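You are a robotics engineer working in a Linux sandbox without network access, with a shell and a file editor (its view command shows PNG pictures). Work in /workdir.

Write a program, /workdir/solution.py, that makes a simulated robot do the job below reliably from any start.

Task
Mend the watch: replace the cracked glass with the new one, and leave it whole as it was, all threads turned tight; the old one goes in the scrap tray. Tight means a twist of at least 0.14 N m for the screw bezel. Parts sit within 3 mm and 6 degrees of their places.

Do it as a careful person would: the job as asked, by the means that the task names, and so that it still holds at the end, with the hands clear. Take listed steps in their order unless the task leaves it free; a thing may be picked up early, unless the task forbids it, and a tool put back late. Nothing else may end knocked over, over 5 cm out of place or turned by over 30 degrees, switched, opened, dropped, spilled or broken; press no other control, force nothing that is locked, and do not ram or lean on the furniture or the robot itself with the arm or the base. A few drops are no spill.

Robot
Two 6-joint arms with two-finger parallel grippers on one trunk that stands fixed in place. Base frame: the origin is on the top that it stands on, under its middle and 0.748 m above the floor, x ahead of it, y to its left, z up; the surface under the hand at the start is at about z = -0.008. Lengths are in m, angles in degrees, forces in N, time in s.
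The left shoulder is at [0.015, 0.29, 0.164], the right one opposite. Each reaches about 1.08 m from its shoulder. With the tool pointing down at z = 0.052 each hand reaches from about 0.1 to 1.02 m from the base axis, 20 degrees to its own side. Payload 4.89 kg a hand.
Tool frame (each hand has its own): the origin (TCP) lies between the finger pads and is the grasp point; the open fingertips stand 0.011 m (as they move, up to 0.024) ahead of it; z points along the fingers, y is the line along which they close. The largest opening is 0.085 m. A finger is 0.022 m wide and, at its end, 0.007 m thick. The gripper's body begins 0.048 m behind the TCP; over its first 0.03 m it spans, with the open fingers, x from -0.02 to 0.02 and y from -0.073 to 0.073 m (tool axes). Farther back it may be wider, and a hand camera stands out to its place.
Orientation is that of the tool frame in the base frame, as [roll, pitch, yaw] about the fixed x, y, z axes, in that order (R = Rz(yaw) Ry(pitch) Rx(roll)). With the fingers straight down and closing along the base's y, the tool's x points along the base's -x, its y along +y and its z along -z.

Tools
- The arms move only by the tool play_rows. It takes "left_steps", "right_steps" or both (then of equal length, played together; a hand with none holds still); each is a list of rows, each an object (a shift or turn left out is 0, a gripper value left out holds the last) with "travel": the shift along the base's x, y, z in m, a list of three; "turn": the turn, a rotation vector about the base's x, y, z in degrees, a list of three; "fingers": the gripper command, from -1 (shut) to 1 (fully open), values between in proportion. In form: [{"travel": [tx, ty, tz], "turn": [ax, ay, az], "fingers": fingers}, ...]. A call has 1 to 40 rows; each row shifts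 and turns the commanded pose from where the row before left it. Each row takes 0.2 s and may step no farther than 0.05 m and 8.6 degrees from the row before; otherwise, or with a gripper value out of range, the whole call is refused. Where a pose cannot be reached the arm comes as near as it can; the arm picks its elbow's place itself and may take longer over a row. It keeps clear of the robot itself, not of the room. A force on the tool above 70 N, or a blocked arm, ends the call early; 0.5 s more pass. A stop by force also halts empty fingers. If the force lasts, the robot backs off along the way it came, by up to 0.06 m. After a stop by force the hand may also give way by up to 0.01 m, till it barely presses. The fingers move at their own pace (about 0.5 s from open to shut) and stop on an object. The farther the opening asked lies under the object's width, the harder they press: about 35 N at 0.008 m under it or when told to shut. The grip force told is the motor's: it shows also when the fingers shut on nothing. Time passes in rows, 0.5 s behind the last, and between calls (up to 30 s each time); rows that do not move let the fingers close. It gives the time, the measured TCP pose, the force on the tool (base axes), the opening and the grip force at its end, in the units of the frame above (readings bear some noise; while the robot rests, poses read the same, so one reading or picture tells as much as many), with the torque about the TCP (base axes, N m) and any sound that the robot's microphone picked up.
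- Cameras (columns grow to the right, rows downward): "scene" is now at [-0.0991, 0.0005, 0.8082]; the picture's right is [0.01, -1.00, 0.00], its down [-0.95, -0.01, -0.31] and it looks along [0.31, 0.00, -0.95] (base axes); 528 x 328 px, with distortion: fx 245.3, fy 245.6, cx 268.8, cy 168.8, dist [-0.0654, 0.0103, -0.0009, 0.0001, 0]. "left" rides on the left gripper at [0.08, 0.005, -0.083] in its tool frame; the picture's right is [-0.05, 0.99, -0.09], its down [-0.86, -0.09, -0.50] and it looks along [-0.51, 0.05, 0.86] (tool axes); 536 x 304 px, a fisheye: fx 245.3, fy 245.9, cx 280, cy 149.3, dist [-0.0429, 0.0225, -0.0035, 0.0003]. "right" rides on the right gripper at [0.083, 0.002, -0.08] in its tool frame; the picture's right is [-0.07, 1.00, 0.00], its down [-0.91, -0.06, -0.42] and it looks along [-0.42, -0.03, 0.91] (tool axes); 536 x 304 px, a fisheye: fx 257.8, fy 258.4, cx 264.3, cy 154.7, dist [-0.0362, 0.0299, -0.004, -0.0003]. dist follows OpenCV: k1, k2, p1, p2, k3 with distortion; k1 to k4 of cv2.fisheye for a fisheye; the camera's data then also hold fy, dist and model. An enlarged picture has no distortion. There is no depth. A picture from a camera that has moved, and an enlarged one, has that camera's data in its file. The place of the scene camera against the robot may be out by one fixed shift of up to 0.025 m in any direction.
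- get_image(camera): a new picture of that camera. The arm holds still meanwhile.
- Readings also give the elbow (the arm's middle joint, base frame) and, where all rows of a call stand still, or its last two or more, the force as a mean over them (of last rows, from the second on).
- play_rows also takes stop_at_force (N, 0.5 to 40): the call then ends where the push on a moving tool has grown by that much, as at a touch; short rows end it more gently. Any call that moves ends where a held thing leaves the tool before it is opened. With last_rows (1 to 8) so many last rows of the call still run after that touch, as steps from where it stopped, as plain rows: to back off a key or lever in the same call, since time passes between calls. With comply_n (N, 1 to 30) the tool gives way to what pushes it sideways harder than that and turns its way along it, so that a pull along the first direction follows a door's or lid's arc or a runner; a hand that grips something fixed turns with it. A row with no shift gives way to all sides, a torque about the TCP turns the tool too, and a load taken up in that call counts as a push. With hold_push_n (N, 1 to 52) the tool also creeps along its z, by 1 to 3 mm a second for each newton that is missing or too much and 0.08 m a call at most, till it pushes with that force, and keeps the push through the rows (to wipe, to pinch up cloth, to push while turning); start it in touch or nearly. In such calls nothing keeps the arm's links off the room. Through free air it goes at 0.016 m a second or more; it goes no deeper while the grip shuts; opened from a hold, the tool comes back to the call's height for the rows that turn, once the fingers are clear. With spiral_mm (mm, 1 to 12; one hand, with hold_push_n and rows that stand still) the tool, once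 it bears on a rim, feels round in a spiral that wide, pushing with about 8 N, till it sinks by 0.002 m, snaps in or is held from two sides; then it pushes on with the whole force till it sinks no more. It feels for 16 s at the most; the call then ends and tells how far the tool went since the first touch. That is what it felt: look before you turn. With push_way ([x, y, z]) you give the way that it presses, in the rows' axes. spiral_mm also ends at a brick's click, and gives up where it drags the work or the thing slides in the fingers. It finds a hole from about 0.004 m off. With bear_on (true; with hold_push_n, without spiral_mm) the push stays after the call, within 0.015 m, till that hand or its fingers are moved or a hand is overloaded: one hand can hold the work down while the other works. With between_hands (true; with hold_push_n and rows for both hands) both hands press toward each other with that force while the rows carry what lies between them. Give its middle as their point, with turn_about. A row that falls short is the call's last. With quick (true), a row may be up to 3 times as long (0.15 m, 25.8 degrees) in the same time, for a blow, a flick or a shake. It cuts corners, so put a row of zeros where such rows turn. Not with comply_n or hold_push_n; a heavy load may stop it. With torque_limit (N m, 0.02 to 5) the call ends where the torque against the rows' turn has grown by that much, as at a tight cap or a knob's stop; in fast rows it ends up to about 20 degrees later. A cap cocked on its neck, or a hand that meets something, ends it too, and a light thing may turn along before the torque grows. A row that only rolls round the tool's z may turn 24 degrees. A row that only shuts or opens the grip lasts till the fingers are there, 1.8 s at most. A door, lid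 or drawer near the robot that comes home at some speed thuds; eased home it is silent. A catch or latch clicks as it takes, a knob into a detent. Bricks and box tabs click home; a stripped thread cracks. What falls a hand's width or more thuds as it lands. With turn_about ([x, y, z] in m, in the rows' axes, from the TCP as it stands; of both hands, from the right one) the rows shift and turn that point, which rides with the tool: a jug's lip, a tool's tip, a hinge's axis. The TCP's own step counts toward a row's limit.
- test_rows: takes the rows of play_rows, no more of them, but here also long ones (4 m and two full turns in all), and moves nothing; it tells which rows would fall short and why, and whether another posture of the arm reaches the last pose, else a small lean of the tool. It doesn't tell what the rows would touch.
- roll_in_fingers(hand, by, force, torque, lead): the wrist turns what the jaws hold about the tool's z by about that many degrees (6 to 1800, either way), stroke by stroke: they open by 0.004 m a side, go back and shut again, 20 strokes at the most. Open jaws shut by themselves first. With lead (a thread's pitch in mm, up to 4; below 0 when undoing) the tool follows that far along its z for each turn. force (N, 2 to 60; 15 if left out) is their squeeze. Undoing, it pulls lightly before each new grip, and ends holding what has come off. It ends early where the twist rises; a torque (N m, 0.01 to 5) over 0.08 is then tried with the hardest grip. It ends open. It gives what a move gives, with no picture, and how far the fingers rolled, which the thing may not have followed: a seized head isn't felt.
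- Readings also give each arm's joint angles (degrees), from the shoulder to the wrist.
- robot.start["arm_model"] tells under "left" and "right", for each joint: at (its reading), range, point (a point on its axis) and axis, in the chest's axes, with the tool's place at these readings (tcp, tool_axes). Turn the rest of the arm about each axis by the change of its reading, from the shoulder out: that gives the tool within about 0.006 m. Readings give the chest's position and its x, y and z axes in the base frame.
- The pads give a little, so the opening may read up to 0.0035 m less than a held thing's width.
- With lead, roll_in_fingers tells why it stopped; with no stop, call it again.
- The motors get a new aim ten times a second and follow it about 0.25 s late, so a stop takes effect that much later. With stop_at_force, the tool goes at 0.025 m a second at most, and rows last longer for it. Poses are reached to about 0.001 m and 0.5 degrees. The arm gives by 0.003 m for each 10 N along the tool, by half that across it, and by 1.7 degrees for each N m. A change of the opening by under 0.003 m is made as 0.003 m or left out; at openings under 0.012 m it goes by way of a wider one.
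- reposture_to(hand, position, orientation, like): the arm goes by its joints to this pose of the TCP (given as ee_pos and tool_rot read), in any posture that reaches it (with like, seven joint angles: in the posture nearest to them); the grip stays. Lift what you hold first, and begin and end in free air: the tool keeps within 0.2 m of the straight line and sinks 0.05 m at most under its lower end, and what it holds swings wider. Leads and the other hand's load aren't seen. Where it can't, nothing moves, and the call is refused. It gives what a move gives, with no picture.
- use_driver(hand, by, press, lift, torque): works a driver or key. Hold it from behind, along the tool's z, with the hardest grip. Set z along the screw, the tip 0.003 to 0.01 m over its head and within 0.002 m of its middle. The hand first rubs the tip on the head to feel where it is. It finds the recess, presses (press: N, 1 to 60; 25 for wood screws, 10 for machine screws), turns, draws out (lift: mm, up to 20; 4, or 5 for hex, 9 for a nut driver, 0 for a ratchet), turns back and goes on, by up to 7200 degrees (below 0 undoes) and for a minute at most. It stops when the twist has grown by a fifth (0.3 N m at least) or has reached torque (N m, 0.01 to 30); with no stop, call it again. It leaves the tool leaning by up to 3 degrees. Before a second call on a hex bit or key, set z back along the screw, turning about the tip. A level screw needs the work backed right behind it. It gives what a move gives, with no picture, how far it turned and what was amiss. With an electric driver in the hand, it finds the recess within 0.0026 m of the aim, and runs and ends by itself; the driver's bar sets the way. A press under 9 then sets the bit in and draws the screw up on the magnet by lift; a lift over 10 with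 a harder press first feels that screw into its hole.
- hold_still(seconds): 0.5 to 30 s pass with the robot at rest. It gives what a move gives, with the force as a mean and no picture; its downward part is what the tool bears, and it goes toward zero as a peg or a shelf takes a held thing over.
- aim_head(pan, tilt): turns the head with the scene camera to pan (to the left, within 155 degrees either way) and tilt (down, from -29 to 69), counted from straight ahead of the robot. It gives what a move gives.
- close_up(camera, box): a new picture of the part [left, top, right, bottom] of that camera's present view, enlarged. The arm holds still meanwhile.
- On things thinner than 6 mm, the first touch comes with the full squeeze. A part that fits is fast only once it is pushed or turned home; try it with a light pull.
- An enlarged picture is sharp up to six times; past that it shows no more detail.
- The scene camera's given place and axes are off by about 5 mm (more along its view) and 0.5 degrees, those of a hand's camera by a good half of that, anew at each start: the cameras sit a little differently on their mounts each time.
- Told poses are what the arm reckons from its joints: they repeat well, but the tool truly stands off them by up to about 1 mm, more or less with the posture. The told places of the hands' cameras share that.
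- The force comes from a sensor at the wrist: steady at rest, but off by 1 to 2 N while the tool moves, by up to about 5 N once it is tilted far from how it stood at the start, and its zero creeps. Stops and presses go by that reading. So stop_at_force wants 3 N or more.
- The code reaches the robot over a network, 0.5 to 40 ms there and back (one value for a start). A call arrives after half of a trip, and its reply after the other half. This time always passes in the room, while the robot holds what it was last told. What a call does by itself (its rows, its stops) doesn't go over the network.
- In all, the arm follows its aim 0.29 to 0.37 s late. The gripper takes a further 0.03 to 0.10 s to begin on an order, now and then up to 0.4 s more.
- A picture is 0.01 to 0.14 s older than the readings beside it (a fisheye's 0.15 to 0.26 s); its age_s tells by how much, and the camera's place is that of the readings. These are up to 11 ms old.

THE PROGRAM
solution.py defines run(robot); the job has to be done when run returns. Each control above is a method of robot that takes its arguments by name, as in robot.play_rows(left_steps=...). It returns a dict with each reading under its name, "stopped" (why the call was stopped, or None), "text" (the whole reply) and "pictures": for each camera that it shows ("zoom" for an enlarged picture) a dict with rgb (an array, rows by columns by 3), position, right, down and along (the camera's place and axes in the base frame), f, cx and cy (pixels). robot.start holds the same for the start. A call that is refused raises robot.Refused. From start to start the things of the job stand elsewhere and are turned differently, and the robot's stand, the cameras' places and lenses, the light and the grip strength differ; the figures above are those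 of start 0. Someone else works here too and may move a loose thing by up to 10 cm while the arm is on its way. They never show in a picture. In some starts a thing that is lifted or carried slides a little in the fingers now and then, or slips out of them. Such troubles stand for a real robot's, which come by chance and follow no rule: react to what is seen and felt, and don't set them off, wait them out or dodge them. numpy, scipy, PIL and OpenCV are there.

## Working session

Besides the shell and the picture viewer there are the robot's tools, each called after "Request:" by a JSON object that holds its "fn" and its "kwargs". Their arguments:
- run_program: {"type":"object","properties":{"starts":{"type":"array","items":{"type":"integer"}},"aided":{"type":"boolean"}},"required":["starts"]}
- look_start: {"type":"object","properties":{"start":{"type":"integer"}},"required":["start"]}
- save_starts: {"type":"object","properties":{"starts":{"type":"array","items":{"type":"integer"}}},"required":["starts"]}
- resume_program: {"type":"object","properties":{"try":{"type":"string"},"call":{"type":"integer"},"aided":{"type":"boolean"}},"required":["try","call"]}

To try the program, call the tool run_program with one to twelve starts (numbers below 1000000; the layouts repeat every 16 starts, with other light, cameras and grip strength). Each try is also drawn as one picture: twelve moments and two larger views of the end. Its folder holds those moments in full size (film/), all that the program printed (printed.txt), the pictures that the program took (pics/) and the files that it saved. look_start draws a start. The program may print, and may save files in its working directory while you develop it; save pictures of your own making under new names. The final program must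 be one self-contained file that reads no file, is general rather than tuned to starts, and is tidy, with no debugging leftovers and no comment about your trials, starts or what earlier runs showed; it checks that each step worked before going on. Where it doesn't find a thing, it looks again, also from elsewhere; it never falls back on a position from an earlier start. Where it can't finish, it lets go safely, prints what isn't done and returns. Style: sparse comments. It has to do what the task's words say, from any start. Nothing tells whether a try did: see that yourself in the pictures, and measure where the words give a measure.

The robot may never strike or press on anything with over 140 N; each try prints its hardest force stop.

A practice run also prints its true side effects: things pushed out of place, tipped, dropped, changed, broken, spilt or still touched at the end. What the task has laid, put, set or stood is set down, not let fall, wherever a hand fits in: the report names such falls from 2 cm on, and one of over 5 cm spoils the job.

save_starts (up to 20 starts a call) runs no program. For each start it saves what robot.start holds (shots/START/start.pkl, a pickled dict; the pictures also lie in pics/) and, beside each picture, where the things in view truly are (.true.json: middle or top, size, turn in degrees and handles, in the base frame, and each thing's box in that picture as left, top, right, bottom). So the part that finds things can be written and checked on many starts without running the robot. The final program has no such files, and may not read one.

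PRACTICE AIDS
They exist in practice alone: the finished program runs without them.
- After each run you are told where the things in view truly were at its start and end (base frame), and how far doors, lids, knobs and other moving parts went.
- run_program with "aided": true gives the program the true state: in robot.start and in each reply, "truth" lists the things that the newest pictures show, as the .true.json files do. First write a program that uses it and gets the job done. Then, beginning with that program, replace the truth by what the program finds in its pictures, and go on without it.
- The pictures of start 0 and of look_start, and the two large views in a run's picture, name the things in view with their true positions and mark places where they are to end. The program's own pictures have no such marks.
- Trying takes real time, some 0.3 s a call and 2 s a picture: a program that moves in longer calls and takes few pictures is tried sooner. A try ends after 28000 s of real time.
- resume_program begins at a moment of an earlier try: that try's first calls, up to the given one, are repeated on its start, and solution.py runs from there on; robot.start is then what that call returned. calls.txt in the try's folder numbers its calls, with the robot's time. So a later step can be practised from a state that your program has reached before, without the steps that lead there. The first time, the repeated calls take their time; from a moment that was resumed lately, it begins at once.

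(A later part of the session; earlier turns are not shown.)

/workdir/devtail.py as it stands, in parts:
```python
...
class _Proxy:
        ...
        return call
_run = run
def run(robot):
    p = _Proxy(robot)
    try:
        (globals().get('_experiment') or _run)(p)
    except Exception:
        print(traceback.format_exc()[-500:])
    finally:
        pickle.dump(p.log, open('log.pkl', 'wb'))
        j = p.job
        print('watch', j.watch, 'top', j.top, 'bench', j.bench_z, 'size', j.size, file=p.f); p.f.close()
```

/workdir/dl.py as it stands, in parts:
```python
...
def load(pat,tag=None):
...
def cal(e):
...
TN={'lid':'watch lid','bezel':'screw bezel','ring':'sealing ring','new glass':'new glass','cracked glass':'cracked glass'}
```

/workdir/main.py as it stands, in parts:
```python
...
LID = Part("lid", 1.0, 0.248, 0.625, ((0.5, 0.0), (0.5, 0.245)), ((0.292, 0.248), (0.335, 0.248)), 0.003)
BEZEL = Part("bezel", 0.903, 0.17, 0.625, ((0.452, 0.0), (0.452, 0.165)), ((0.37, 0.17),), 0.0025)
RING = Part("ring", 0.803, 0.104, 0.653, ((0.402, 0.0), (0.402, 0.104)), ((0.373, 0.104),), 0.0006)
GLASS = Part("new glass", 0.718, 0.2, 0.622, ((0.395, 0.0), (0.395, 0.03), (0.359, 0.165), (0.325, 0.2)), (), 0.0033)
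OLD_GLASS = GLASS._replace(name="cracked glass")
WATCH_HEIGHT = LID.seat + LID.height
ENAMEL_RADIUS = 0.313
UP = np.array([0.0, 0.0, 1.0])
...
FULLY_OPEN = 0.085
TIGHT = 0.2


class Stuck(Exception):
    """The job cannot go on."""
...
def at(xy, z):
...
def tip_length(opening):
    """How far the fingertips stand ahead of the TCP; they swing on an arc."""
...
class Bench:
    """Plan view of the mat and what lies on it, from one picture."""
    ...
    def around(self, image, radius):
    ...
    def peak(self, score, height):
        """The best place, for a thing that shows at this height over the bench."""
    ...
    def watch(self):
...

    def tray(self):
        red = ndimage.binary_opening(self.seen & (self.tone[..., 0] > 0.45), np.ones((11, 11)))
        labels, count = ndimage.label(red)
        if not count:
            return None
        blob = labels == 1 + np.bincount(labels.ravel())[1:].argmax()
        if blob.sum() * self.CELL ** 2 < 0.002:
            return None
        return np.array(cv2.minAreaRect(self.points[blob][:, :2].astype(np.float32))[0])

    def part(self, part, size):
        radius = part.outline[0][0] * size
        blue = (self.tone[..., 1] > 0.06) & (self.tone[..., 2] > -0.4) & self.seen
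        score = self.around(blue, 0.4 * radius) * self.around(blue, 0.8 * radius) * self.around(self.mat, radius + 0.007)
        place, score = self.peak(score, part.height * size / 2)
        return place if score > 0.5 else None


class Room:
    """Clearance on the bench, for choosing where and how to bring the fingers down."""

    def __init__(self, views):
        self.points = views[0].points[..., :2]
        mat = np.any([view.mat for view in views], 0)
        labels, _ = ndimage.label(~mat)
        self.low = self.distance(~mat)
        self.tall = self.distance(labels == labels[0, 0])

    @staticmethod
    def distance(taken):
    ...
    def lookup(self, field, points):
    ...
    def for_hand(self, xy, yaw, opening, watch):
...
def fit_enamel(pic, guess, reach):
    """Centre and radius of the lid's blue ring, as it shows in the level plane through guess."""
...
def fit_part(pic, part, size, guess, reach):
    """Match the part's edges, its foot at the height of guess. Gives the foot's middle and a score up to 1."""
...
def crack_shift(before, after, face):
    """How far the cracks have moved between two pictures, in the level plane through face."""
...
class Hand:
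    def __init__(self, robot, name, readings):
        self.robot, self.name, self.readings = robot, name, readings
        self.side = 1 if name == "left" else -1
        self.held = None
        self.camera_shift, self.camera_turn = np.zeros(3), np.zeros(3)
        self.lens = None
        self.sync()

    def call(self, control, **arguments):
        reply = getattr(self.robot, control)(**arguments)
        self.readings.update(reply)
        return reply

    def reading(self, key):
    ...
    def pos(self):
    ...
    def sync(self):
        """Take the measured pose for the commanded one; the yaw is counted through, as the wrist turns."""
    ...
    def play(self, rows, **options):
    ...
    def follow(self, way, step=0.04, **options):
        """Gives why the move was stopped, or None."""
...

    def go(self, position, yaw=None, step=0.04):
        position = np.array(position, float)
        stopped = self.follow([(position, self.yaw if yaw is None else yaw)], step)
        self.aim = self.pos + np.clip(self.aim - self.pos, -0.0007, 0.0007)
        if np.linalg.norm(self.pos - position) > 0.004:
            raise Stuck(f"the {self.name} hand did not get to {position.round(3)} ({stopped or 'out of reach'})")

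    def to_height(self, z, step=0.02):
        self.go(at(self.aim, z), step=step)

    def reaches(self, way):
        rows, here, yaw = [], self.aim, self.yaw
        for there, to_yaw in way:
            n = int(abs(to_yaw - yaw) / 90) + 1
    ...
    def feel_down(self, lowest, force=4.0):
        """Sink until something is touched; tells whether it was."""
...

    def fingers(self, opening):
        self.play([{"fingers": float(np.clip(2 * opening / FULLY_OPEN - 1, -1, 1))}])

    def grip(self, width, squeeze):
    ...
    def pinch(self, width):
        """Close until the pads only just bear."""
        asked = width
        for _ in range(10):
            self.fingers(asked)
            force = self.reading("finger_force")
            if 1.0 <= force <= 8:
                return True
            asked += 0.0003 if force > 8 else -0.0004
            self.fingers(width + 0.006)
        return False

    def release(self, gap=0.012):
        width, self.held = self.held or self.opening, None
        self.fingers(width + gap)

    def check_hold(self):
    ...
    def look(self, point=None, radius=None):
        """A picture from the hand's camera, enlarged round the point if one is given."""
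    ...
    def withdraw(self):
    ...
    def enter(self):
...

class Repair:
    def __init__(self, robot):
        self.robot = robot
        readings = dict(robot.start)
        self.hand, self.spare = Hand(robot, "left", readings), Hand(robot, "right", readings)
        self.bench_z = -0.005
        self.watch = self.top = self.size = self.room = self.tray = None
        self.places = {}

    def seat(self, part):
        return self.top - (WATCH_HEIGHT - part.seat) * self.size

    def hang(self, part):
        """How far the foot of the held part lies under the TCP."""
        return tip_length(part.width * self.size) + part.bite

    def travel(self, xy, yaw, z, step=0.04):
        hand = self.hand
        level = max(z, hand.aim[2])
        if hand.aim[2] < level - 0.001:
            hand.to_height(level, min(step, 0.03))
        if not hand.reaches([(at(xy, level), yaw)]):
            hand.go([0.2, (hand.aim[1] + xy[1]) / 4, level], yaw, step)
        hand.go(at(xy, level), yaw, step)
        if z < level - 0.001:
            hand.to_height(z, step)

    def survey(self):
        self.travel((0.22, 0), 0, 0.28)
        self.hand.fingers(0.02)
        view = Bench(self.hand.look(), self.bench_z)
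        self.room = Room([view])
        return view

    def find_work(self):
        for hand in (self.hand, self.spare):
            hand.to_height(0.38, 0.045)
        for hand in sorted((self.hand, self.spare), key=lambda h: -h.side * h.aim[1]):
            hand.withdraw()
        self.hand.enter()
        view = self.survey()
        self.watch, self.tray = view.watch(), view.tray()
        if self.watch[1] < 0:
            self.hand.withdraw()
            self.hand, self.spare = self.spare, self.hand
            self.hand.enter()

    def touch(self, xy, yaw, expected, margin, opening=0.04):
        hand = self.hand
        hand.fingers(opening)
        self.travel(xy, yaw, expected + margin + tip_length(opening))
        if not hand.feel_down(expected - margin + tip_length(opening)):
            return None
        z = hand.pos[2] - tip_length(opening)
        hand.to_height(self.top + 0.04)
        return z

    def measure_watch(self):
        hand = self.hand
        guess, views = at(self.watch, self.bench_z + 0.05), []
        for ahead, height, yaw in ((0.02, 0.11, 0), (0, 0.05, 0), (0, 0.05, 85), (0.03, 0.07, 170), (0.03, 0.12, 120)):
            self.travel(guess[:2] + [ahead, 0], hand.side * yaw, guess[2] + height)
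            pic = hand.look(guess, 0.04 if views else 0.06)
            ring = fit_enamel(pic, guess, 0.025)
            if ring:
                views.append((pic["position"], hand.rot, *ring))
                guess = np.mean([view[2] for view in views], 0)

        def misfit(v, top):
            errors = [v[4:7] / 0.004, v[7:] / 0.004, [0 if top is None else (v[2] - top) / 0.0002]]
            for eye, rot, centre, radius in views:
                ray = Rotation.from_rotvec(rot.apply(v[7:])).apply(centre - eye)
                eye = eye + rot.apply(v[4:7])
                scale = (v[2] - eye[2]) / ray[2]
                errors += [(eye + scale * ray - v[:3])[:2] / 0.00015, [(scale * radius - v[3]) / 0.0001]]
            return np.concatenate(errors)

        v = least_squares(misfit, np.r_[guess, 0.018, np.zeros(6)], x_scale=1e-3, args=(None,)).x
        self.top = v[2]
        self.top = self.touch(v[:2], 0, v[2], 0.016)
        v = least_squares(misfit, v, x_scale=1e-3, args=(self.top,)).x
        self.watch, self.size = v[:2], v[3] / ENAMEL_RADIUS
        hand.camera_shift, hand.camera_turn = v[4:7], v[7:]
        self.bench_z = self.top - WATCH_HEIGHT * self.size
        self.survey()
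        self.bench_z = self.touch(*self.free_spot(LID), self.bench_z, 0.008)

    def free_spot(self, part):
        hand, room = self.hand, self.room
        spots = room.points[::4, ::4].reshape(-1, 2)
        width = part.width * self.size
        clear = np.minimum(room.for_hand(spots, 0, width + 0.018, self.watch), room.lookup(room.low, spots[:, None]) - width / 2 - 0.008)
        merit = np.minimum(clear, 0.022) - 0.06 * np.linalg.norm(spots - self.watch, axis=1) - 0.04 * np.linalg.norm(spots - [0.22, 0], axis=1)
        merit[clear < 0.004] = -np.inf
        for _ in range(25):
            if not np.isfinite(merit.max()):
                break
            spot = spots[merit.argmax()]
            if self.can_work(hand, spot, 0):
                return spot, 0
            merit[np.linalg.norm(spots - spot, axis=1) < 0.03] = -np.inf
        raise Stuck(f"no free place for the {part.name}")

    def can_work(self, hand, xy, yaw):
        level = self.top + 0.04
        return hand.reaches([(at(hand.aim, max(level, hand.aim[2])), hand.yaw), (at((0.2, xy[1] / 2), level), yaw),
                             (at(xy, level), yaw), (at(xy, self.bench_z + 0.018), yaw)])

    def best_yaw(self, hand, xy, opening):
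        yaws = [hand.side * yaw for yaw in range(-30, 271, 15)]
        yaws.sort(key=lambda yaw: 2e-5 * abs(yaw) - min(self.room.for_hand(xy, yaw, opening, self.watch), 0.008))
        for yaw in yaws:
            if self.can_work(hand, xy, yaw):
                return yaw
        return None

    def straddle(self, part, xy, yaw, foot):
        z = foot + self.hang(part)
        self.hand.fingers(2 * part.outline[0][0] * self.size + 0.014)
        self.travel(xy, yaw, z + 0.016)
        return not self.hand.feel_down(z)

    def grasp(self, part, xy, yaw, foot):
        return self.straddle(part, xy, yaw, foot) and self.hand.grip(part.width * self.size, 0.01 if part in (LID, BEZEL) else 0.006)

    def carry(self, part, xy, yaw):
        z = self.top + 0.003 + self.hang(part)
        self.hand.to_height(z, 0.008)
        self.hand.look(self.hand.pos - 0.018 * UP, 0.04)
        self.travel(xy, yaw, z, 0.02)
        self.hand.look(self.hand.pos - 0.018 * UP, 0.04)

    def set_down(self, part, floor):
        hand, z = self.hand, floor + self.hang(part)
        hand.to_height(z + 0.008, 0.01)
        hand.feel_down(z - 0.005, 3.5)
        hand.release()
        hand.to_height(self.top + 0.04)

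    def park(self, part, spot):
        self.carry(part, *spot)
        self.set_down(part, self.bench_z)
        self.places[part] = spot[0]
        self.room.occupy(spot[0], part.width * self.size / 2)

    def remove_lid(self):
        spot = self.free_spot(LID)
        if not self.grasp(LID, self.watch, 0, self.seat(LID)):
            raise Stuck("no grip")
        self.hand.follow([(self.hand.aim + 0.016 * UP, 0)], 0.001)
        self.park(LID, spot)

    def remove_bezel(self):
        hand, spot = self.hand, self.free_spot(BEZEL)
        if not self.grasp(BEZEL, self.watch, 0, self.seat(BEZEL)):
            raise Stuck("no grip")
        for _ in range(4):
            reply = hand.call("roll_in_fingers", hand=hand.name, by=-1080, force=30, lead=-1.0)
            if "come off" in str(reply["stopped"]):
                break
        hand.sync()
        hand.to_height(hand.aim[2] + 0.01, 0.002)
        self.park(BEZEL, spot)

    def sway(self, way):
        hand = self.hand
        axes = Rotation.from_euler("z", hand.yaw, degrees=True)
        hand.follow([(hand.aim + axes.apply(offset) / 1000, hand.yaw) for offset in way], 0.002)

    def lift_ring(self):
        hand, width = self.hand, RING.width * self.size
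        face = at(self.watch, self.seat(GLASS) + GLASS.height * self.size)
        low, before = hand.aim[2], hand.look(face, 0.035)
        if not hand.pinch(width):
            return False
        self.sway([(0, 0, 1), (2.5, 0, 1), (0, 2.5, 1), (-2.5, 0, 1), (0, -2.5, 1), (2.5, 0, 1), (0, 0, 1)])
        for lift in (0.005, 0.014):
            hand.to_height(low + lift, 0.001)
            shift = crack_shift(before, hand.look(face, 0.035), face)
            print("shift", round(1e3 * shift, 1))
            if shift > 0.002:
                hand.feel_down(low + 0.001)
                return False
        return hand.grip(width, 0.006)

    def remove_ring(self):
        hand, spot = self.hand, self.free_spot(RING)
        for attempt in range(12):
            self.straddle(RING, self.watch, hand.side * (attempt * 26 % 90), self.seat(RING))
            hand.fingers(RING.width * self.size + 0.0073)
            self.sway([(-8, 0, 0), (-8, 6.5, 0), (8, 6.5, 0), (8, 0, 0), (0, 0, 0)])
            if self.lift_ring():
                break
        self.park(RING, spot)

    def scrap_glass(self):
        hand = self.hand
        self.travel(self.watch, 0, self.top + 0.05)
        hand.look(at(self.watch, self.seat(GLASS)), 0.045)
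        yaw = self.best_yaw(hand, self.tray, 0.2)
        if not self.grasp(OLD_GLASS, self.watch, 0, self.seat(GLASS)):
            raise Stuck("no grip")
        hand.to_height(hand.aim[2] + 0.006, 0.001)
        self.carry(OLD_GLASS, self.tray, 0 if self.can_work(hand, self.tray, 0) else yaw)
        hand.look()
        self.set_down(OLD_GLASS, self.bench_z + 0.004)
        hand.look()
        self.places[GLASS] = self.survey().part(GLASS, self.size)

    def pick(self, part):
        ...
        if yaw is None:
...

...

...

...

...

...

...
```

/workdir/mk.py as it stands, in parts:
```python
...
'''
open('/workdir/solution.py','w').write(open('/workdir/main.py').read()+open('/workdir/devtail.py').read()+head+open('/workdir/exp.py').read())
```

```bash
cd /workdir && python - <<'EOF'
s=open('main.py').read()
def rep(a,b,new):
    global s
    i=s.index(a); j=s.index(b,i) if b else len(s); s=s[:i]+new+s[j:]

rep("    def tray(self):","class Room:",'''    def tray(self):
        """Middle of the red tray and the yaw at which the fingers close along its length."""
        labels, _ = ndimage.label(ndimage.binary_opening(self.seen & (self.tone[..., 0] > 0.45), np.ones((4, 4))))
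        for label in np.flatnonzero(np.bincount(labels.ravel())[1:] * self.CELL ** 2 > 0.004) + 1:
            blob = labels == label
            middle, sides, angle = cv2.minAreaRect(self.points[blob][:, :2].astype(np.float32))
            border = ndimage.binary_dilation(blob, iterations=6) & ~ndimage.binary_dilation(blob, iterations=3)
            if 0.07 < min(sides) and max(sides) < 0.15 and self.mat[border].mean() > 0.3:
                return np.array(middle), angle + 90 * (sides[0] > sides[1])
        return None

    def part(self, part, size):
        radius = part.outline[0][0] * size
        red, blue, bright = np.moveaxis(self.tone, -1, 0)
        thing = self.seen & ~self.mat
        if part == RING:
            wall, middle = red - blue > 0.12, self.mat
        elif part == BEZEL:
            wall, middle = thing & (red - blue < 0.12), self.mat
        elif part == LID:
            wall, middle = thing & (red > 0.08), thing
        else:
            wall = middle = thing & (blue - red > 0.04) & (bright > -0.4)
        score = self.around(wall, 0.87 * radius) * self.around(middle, 0.55 * radius) * self.around(self.mat, radius + 0.008)
        place, score = self.peak(score, part.height * size / 2)
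        return place if score > 0.45 else None


''')

rep("    def go(self, position","    def to_height(",'''    def go(self, position, yaw=None, step=0.04):
        position, yaw = np.array(position, float), self.yaw if yaw is None else yaw
        for _ in range(3):
            stopped = self.follow([(position, yaw)], step)
            self.aim = self.pos + np.clip(self.aim - self.pos, -0.0007, 0.0007)
            if np.linalg.norm(self.pos - position) < 0.002:
                return
            if stopped and "left the tool" not in stopped:
                break
        if np.linalg.norm(self.pos - position) > 0.004:
            raise Stuck(f"the {self.name} hand did not get to {position.round(3)} ({stopped or 'out of reach'})")

''')
rep("    def fingers(self, opening):","    def fingers(self, opening):",'''    def press(self, force):
        """Push down, giving way to the side, and ease off again. Gives the height reached."""
        self.play([{}] * 12, hold_push_n=force, comply_n=max(1, force / 8))
        self.sync()
        self.check_hold()
        low = self.pos[2]
        self.play([{"travel": [0, 0, 0.001 + 0.00018 * force]}] * 2)
        self.sync()
        return low

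''')
s=s.replace("        asked = width\n        for _ in range(10):","        asked = width - 0.0008\n        for _ in range(10):")
s=s.replace("""        self.readings.update(reply)
        return reply""","""        self.readings.update(reply)
        self.snaps += any(line.startswith("heard") and "snap" in line for line in reply["text"].splitlines())
        return reply""").replace("        self.held = None\n        self.camera_shift","        self.held, self.snaps = None, 0\n        self.camera_shift")

rep("class Repair:",None,'''class Repair:
    LOOKOUTS = (((0.22, 0), 0.28, 0), ((0.2, 0.1), 0.2, 0), ((0.2, -0.1), 0.2, 0), ((0.22, 0), 0.28, 90), ((0.24, 0), 0.28, 170))

    def __init__(self, robot):
        self.robot = robot
        readings = dict(robot.start)
        self.hand, self.spare = Hand(robot, "left", readings), Hand(robot, "right", readings)
        self.bench_z, self.top = -0.005, 0.05
        self.watch = self.size = self.room = None
        self.places, self.levels = {}, {}

    # geometry and getting about

    @property
    def hover(self):
        return self.top + 0.04

    def seat(self, part):
        return self.top - (WATCH_HEIGHT - part.seat) * self.size

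    def hang(self, part):
        """How far the foot of the held part lies under the TCP."""
        return tip_length(part.width * self.size) + part.bite

    def span(self, part):
        return 2 * part.outline[0][0] * self.size + 0.014

    def route(self, hand, xy, yaw, z):
        """Poses that lead up, across and down to the place, or None if it is out of reach."""
        start, end = max(hand.aim[2], min(z, self.hover)), max(z, min(hand.aim[2], self.hover))
        rise = [(at(hand.aim, start), hand.yaw)] * int(start > hand.aim[2] + 0.001)
        sink = [(at(xy, z), yaw)] * int(z < end - 0.001)
        for detour in ([], [(at((0.2, (hand.aim[1] + xy[1]) / 4), min(start, end)), yaw)]):
            way = rise + detour + [(at(xy, end), yaw)] + sink
            if hand.reaches(way):
                return way
        return None

    def travel(self, xy, yaw, z, step=0.035):
        way = self.route(self.hand, xy, yaw, z)
        if way is None:
            raise Stuck(f"{at(xy, z).round(3)} is out of reach")
        for pose in way:
            self.hand.go(*pose, step)

    def choose_yaw(self, xy, cost):
        hand = self.hand
        yaws = sorted(hand.side * np.arange(-30, 286, 15), key=lambda yaw: cost(yaw) + 2e-5 * abs(yaw - hand.yaw * bool(hand.held)))
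        return next((yaw for yaw in yaws if self.route(hand, xy, yaw, self.bench_z + 0.018)), None)

    def change_hands(self):
        self.travel((0.22, 0), 0, 0.28)
        self.hand.withdraw()
        self.hand, self.spare = self.spare, self.hand
        self.hand.enter()

    def touch(self, xy, expected, margin, opening=0.04):
        """Height at which the fingertips meet something, or -inf."""
        hand, tip = self.hand, tip_length(opening)
        hand.fingers(opening)
        self.travel(xy, 0, expected + margin + tip)
        z = hand.pos[2] - tip if hand.feel_down(expected - margin + tip) else -np.inf
        hand.to_height(self.hover)
        return z

    # finding things

    def survey(self, find, name, height=0.0):
        """Look over the bench, from one place after another, until find gives something."""
        hand, views = self.hand, []
        for xy, z, yaw in self.LOOKOUTS:
            if not self.route(hand, xy, hand.side * yaw, z):
                continue
            self.travel(xy, hand.side * yaw, z)
            if not hand.held:
                hand.fingers(0.02)
            pic = hand.look()
            views.append(Bench(pic, self.bench_z))
            self.room = Room(views)
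            found = find(Bench(pic, self.bench_z + height) if height else views[-1])
            if found is not None:
                return found
        raise Stuck(f"cannot find {name}")

    def find_watch(self):
        for hand in (self.hand, self.spare):
            hand.to_height(0.38, 0.045)
        for hand in sorted((self.hand, self.spare), key=lambda h: -h.side * h.aim[1]):
            hand.withdraw()
        self.hand.enter()
        self.watch = self.survey(Bench.watch, "the watch")
        if self.watch[1] < 0:
            self.change_hands()

    def measure_watch(self):
        """Fit the watch's place and size, and the camera's mounting, to several views and a touch."""
        hand = self.hand
        guess, views = at(self.watch, self.bench_z + 0.05), []
        for ahead, height, yaw in ((0.02, 0.11, 0), (0, 0.05, 0), (0, 0.05, 85), (0.03, 0.07, 170), (0.03, 0.12, 120),
                                   (0.02, 0.08, 50), (0.04, 0.06, 20), (0.03, 0.09, -25), (0.05, 0.1, 70)):
            pose = guess[:2] + [ahead, 0], hand.side * yaw, guess[2] + height
            if len(views) < 5 and self.route(hand, *pose):
                self.travel(*pose)
                pic = hand.look(guess, 0.04 if views else 0.06)
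                ring = fit_enamel(pic, guess, 0.025)
                if ring:
                    views.append((pic["position"], hand.rot, *ring))
                    guess = np.mean([view[2] for view in views], 0)
        if len(views) < 3:
            raise Stuck("cannot make out the lid")

        def misfit(v, top):
            errors = [v[4:7] / 0.004, v[7:] / 0.004, [0 if top is None else (v[2] - top) / 0.0002]]
            for eye, rot, centre, radius in views:
                ray = Rotation.from_rotvec(rot.apply(v[7:])).apply(centre - eye)
                eye = eye + rot.apply(v[4:7])
                scale = (v[2] - eye[2]) / ray[2]
                errors += [(eye + scale * ray - v[:3])[:2] / 0.00015, [(scale * radius - v[3]) / 0.0001]]
            return np.concatenate(errors)

        v = least_squares(misfit, np.r_[guess, 0.018, np.zeros(6)], x_scale=1e-3, args=(None,)).x
        self.top = v[2]
        top = self.touch(v[:2], v[2], 0.016)
        if not np.isfinite(top):
            raise Stuck("cannot feel the lid")
        v = least_squares(misfit, v, x_scale=1e-3, args=(top,)).x
        self.watch, self.top, self.size = v[:2], top, v[3] / ENAMEL_RADIUS
        hand.camera_shift, hand.camera_turn = v[4:7], v[7:]
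        self.bench_z = top - WATCH_HEIGHT * self.size
        felt = self.touch(self.free_spot(LID), self.bench_z, 0.008)
        if abs(felt - self.bench_z) < 0.003:
            self.bench_z = felt

    def free_spot(self, part, yaws=(0,)):
        """A clear place near the watch where the part can be set down and taken up again."""
        def find(_):
            room = self.room
            spots = room.points[::4, ::4].reshape(-1, 2)
            clear = np.min([room.lookup(room.low, spots[:, None]) - self.span(part) / 2]
                           + [room.for_hand(spots, yaw, self.span(part) + 0.004, self.watch) for yaw in yaws], 0)
            merit = np.minimum(clear, 0.022) - 0.06 * np.linalg.norm(spots - self.watch, axis=1) - 0.04 * np.linalg.norm(spots - [0.22, 0], axis=1)
            merit[clear < 0.004] = -np.inf
            for _ in range(25):
                spot = spots[merit.argmax()]
                if np.isfinite(merit.max()) and all(self.route(self.hand, spot, yaw, self.bench_z + 0.018) for yaw in yaws):
                    return spot
                merit[np.linalg.norm(spots - spot, axis=1) < 0.03] = -np.inf
            return None

        return self.survey(find, f"a free place for the {part.name}")

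    def locate(self, part):
        self.places[part] = self.survey(lambda view: view.part(part, self.size), f"the {part.name}")

    def askew(self, part):
        """Whether the held part is off its place between the fingers."""
        hand = self.hand
        foot = hand.pos - self.hang(part) * UP
        seen, score = fit_part(hand.look(foot + 0.005 * UP, 0.04), part, self.size, foot, 0.01)
        note("in hand", part.name, (1e3 * (seen - foot)).round(1), round(float(score), 2))
        return score < 0.35 or np.linalg.norm(seen - foot) > 0.0023

    # handling

    def straddle(self, part, xy, yaw, foot):
        z = foot + self.hang(part)
        self.hand.fingers(self.span(part))
        self.travel(xy, yaw, z + 0.018)
        return not self.hand.feel_down(z)

    def grasp(self, part, xy, yaw, foot):
        hand = self.hand
        if self.straddle(part, xy, yaw, foot) and hand.grip(part.width * self.size, 0.01 if part in (LID, BEZEL) else 0.006):
            return True
        hand.fingers(self.span(part))
        hand.to_height(self.hover)
        return False

    def pick(self, part):
        """Take a part up from the bench, wherever it lies by now."""
        hand = self.hand
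        for _ in range(5):
            if part not in self.places:
                self.locate(part)
            xy = self.places.pop(part)
            yaw = self.choose_yaw(xy, lambda yaw: -min(self.room.for_hand(xy, yaw, self.span(part), self.watch), 0.008))
            if yaw is None:
                raise Stuck(f"the {part.name} is out of reach")
            hand.fingers(FULLY_OPEN)
            self.travel(xy, yaw, self.hover)
            foot, score = fit_part(hand.look(at(xy, self.bench_z), 0.05), part, self.size, at(xy, self.bench_z), 0.012)
            note("on bench", part.name, foot.round(4), round(float(score), 2))
            if score > 0.35 and self.grasp(part, foot, yaw, self.bench_z):
                return foot[:2]
        raise Stuck(f"cannot pick up the {part.name}")

    def carry(self, part, xy, yaw=None):
        hand = self.hand
        hurdle = self.seat(GLASS) + (0.06 if part in (GLASS, OLD_GLASS) else GLASS.height) * self.size
        z = hurdle + 0.007 + self.hang(part)
        hand.to_height(z, 0.008)
        yaw = self.choose_yaw(xy, lambda yaw: 0) if yaw is None else yaw
        self.travel(xy, hand.yaw if yaw is None else yaw, z, 0.025)

    def lower(self, part, floor):
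        """Sink until the held part bears. Gives how far over the floor its foot is then."""
        hand, z = self.hand, floor + self.hang(part)
        if hand.aim[2] < z + 0.022 or not hand.follow([(at(hand.aim, z + 0.02), hand.yaw)], 0.003, stop_at_force=4):
            hand.feel_down(z - 0.008, 3.5)
        return hand.pos[2] - z

    def let_go(self, gap=0.012):
        self.hand.release(gap)
        self.hand.to_height(self.hover)

    def park(self, part, spot):
        self.carry(part, spot, self.choose_yaw(spot, lambda yaw: -min(self.room.for_hand(spot, yaw, self.span(part), self.watch), 0.006)))
        note("parked", part.name, round(1e3 * self.lower(part, self.bench_z), 1))
        self.let_go()
        self.places[part] = spot

    # taking apart

    def take_off(self, part, loosen, put_away):
        on_watch = True
        for _ in range(5):
            try:
                loosen() if on_watch else self.pick(part)
                put_away()
                return
            except Slipped:
                note("SLIPPED", part.name)
                self.hand.to_height(self.hover)
                on_watch = np.linalg.norm(self.hand.pos[:2] - self.watch) < 0.008
        raise Stuck(f"the {part.name} keeps slipping")

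    def pull_lid(self):
        hand = self.hand
        if not self.grasp(LID, self.watch, 0, self.seat(LID)):
            raise Stuck("cannot grip the lid")
        hand.follow([(hand.aim + 0.016 * UP, hand.yaw)], 0.001)

    def unscrew_bezel(self):
        hand = self.hand
        if not self.grasp(BEZEL, self.watch, 0, self.seat(BEZEL)):
            raise Stuck("cannot grip the bezel")
        if not hand.roll("come off", by=-1080, force=30, lead=-1.0):
            raise Stuck("the bezel does not come off")
        hand.to_height(hand.aim[2] + 0.007, 0.002)

    def lift_ring(self):
        """The ring may cling to the glass: roll it loose with one pad, and lift only while the cracks stay put."""
        hand, width = self.hand, RING.width * self.size
        face = at(self.watch, self.seat(GLASS) + GLASS.height * self.size)
        for attempt in range(16):
            self.straddle(RING, self.watch, hand.side * (attempt * 26 % 70), self.seat(RING))
            hand.fingers(width + 0.0073)
            hand.sway([(-8, 0, 0), (-8, 6.5, 0), (8, 6.5, 0), (8, 0, 0), (0, 0, 0)])
            low, before = hand.aim[2], hand.look(face, 0.035)
            if not hand.pinch(width):
                continue
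            hand.sway([(0, 0, 1), (2.5, 0, 1), (0, 2.5, 1), (-2.5, 0, 1), (0, -2.5, 1), (2.5, 0, 1), (0, 0, 1)])
            for lift in (0.006, 0.014):
                hand.to_height(low + lift, 0.001)
                shift = crack_shift(before, hand.look(face, 0.035), face)
                note("shift", round(1e3 * shift, 1))
                if shift > 0.0022:
                    hand.feel_down(low + 0.001)
                    break
            else:
                if hand.grip(width, 0.006):
                    return
        raise Stuck("the ring does not come off the glass")

    def lift_glass(self):
        if not self.grasp(OLD_GLASS, self.watch, 0, self.seat(GLASS)):
            raise Stuck("cannot grip the cracked glass")
        self.hand.to_height(self.hand.aim[2] + 0.006, 0.001)

    def remove_lid(self):
        spot = self.free_spot(LID)
        self.take_off(LID, self.pull_lid, lambda: self.park(LID, spot))

    def remove_bezel(self):
        spot = self.free_spot(BEZEL, (0, self.hand.side * 270))
        self.levels[GLASS], self.levels[BEZEL] = self.gauge(GLASS), self.gauge(BEZEL)
        self.take_off(BEZEL, self.unscrew_bezel, lambda: self.park(BEZEL, spot))

    def remove_ring(self):
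        spot = self.free_spot(RING)
        self.take_off(RING, self.lift_ring, lambda: self.park(RING, spot))

    def scrap_glass(self):
        self.tray = self.survey(Bench.tray, "the tray", TRAY_RIM)
        self.take_off(OLD_GLASS, self.lift_glass, self.put_in_tray)

    def put_in_tray(self):
        for _ in range(6):
            xy, lengthwise = self.tray
            self.carry(OLD_GLASS, xy, self.choose_yaw(xy, lambda yaw: 1e-4 * max(abs((yaw - lengthwise + 90) % 180 - 90), 20)))
            seen = Bench(self.hand.look(), self.bench_z + TRAY_RIM).tray()
            self.tray = seen or self.survey(Bench.tray, "the tray", TRAY_RIM)
            if seen and np.linalg.norm(seen[0] - xy) < 0.005 and self.lower(OLD_GLASS, self.bench_z) < 0.012:
                self.let_go(0.007)
                return
        raise Stuck("cannot get the cracked glass into the tray")

    # putting together

    def gauge(self, part):
        """How far the top of a part on the watch lies over its due height, by touch."""
        due = self.seat(part) + part.height * self.size
        level = self.touch(self.watch, due, 0.008, {GLASS: 0.3, BEZEL: 0.79, LID: 0.7}[part] * self.size) - due
        note("gauge", part.name, round(1e3 * level, 1))
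        return level - self.levels.get(part, 0)

    def put_on(self, part, finish):
        for _ in range(6):
            try:
                spot = self.pick(part)
                self.carry(part, self.watch)
                if self.askew(part) or not self.settle(part):
                    self.park(part, spot)
                    continue
                if finish():
                    return
                raise Stuck(f"the {part.name} is not seated")
            except Slipped:
                note("SLIPPED", part.name)
                self.hand.to_height(self.hover)
        raise Stuck(f"cannot seat the {part.name}")

    def settle(self, part):
        """Let the chamfers guide the held part down; tells whether it got to its seat."""
        rest = self.lower(part, self.seat(part))
        if rest > 0.011:
            return False
        low = self.hand.press(10) - self.hang(part) - self.seat(part)
        note("settle", part.name, round(1e3 * rest, 1), round(1e3 * low, 1))
        return low < {BEZEL: 0.004, LID: 0.002}.get(part, 0.001)

    def leave_glass(self):
        self.let_go()
        return abs(self.gauge(GLASS)) < 0.0008

    def leave_ring(self):
        self.let_go()
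        self.hand.look(at(self.watch, self.seat(RING)), 0.04)
        return True

    def tighten_bezel(self):
        tight = self.hand.roll("rose to the torque", by=1400, force=20, lead=1.0, torque=TIGHT)
        self.let_go()
        return tight and abs(self.gauge(BEZEL)) < 0.0008

    def click_lid(self):
        hand = self.hand
        self.let_go()
        for force in (20, 35, 50):
            hand.fingers(0.7 * self.size)
            self.travel(self.watch, 0, self.top + 0.032)
            hand.feel_down(self.top + 0.018)
            hand.press(force)
            hand.to_height(self.hover)
            level = self.gauge(LID)
            note("snaps", force, hand.snaps)
            if abs(level) < (0.0008 if hand.snaps else 0.0003):
                return True
        return False

    def fit_glass(self):
        self.put_on(GLASS, self.leave_glass)

    def fit_ring(self):
        self.put_on(RING, self.leave_ring)

    def fit_bezel(self):
        self.put_on(BEZEL, self.tighten_bezel)

    def fit_lid(self):
        self.hand.snaps = 0
        self.put_on(LID, self.click_lid)


def run(robot):
    job = Repair(robot)
    for step in (job.find_watch, job.measure_watch, job.remove_lid, job.remove_bezel, job.remove_ring, job.scrap_glass,
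                 job.fit_glass, job.fit_ring, job.fit_bezel, job.fit_lid):
        step()
    job.travel((0.22, 0), 0, 0.28)
    print("done")
''')
rep("    def release(self, gap","    def release(self, gap",'''    def sway(self, offsets):
        """Pass through offsets from here, in mm along the hand's level axes."""
        axes = Rotation.from_euler("z", self.yaw, degrees=True)
        self.follow([(self.aim + axes.apply(offset) / 1000, self.yaw) for offset in offsets], 0.002)

    def roll(self, until, **options):
        """Turn the held part until the robot gives this reason to stop."""
        for _ in range(4):
            stopped = self.call("roll_in_fingers", hand=self.name, **options)["stopped"]
            self.sync()
            if until in str(stopped):
                return True
        return False

''')
s=s.replace("TIGHT = 0.2\n","TIGHT = 0.2\nTRAY_RIM = 0.018\n")
open('main.py','w').write(s)

d=open('devtail.py').read()
d=d.replace("_run = run\n","_P = []\ndef note(*a):\n    print('    ##', *a, file=_P[0].f)\n    if str(a[0]).isupper(): print(*a)\n_run = run\n").replace("p = _Proxy(robot)\n","p = _Proxy(robot); _P.append(p)\n").replace("traceback.format_exc()[-500:]","traceback.format_exc()[-220:]); print(traceback.format_exc(), file=p.f")
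open('devtail.py','w').write(d)
EOF
cat main.py devtail.py > solution.py; python -m pyflakes solution.py 2>&1 | head; cat > t7.py <<'EOF'
from dl import *
from main import *
P={p.name:p for p in (LID,BEZEL,RING,GLASS)}
for e in load('031_*','scrap_glass/survey:(left|right)'):
    b=Bench(cal(e),e['bench']); s=e['size']
    for part in P.values():
        c=e['truth'][TN[part.name]]['centre']; f=b.part(part,s)
        print(e['run'],part.name,None if f is None else ((f-c[:2])*1e3).round(1))
for e in list(load('031_*','scrap_glass(/survey)?:(left|right)'))+list(load('021_*','survey')):
    r=Bench(cal(e) if 'cal' in e else e['pic'],e.get('bench',-0.005)+0.018).tray(); t=e['truth']['scrap tray']
    print(e['run'],r and ((r[0]-t.get('centre',t.get('top'))[:2])*1e3).round(1),r and round((r[1]-t['yaw'])%180),end=' | ')
EOF
python t7.py
```

```text
python3.13: No module named pyflakes
031_start2 lid [-0.2 -0.6]
031_start2 bezel [0.7 1.3]
031_start2 ring [0.9 0.8]
031_start2 new glass [1.  0.2]
031_start4 lid [0.8 1.3]
031_start4 bezel [0.9 2.3]
031_start4 ring [1.1 0.4]
031_start4 new glass [ 1.5 -0.8]
031_start7 lid [-1.1 -1.4]
031_start7 bezel [-0.8  1.8]
031_start7 ring [ 0.7 -0.1]
031_start7 new glass [ 0.6 -0.3]
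031_start2 [ 2.2 -0.1] 91 | 031_start2 [ 1.7 -0.8] 90 | 031_start2 [1.6 2.9] 90 | 031_start4 [ 1.4 -0.3] 90 | 031_start4 [0.5 0.1] 90 | 031_start4 [2.5 3.3] 90 | 031_start7 [10.  1.] 89 | 031_start7 [2. 1.] 89 | 031_start7 [0. 2.] 89 | 031_start11 [ 1. -1.] 89 | 031_start11 [ 0. -1.] 89 | 021_start96 [6.9 4.1] 90 | 021_start97 [6.1 6.2] 90 | 021_start98 [-0.8  3.2] 90 | 021_start99 [0.8 3.7] 90 | 021_start100 [2.6 4.9] 91 | 021_start101 [ 0.2 -0.1] 90 | 021_start102 [-0.3  1.5] 90 | 021_start103 [8. 5.] 89 | 021_start104 [-4.9  0.2] 90 | 021_start105 [6.8 5. ] 90 | 021_start106 [6.1 2.3] 91 | 021_start107 [-2. -4.] 89 | 
```

```bash
cd /workdir && python - <<'EOF'
s=open('main.py').read()
s=s.replace('"""Middle of the red tray and the yaw at which the fingers close along its length."""','"""The red tray\'s middle, the yaw at which the fingers close along it, and its length plus width."""')
s=s.replace("angle + 90 * (sides[0] > sides[1])\n","angle + 90 * (sides[0] > sides[1]), sum(sides)\n").replace("if 0.07 < min(sides)","if 0.05 < min(sides)")
i=s.index("    def put_in_tray(self):"); j=s.index("    # putting together")
s=s[:i]+'''    def put_in_tray(self):
        hand = self.hand
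        xy, lengthwise, extent = self.tray
        for _ in range(6):
            self.carry(OLD_GLASS, xy, self.choose_yaw(xy, lambda yaw: 1e-4 * max(abs((yaw - lengthwise + 90) % 180 - 90), 20)))
            middle, lengthwise, seen = Bench(hand.look(), self.bench_z + TRAY_RIM).tray() or self.survey(Bench.tray, "the tray", TRAY_RIM)
            xy = middle - hand.rot.apply([(extent - seen) / 2, 0, 0])[:2]  # the fingers hide the near rim
            note("tray", xy.round(4), round(seen, 3), round(extent, 3))
            if np.linalg.norm(xy - hand.pos[:2]) < 0.007 and self.lower(OLD_GLASS, self.bench_z) < 0.012:
                self.let_go(0.007)
                return
        raise Stuck("cannot get the cracked glass into the tray")

'''+s[j:]
s=s.replace("""        for xy, z, yaw in self.LOOKOUTS:
""","""        for xy, z, yaw in self.LOOKOUTS:
            z = self.hover if hand.held else z
""")
open('main.py','w').write(s)
EOF
cat main.py devtail.py > solution.py
```

```text
(no output)
```

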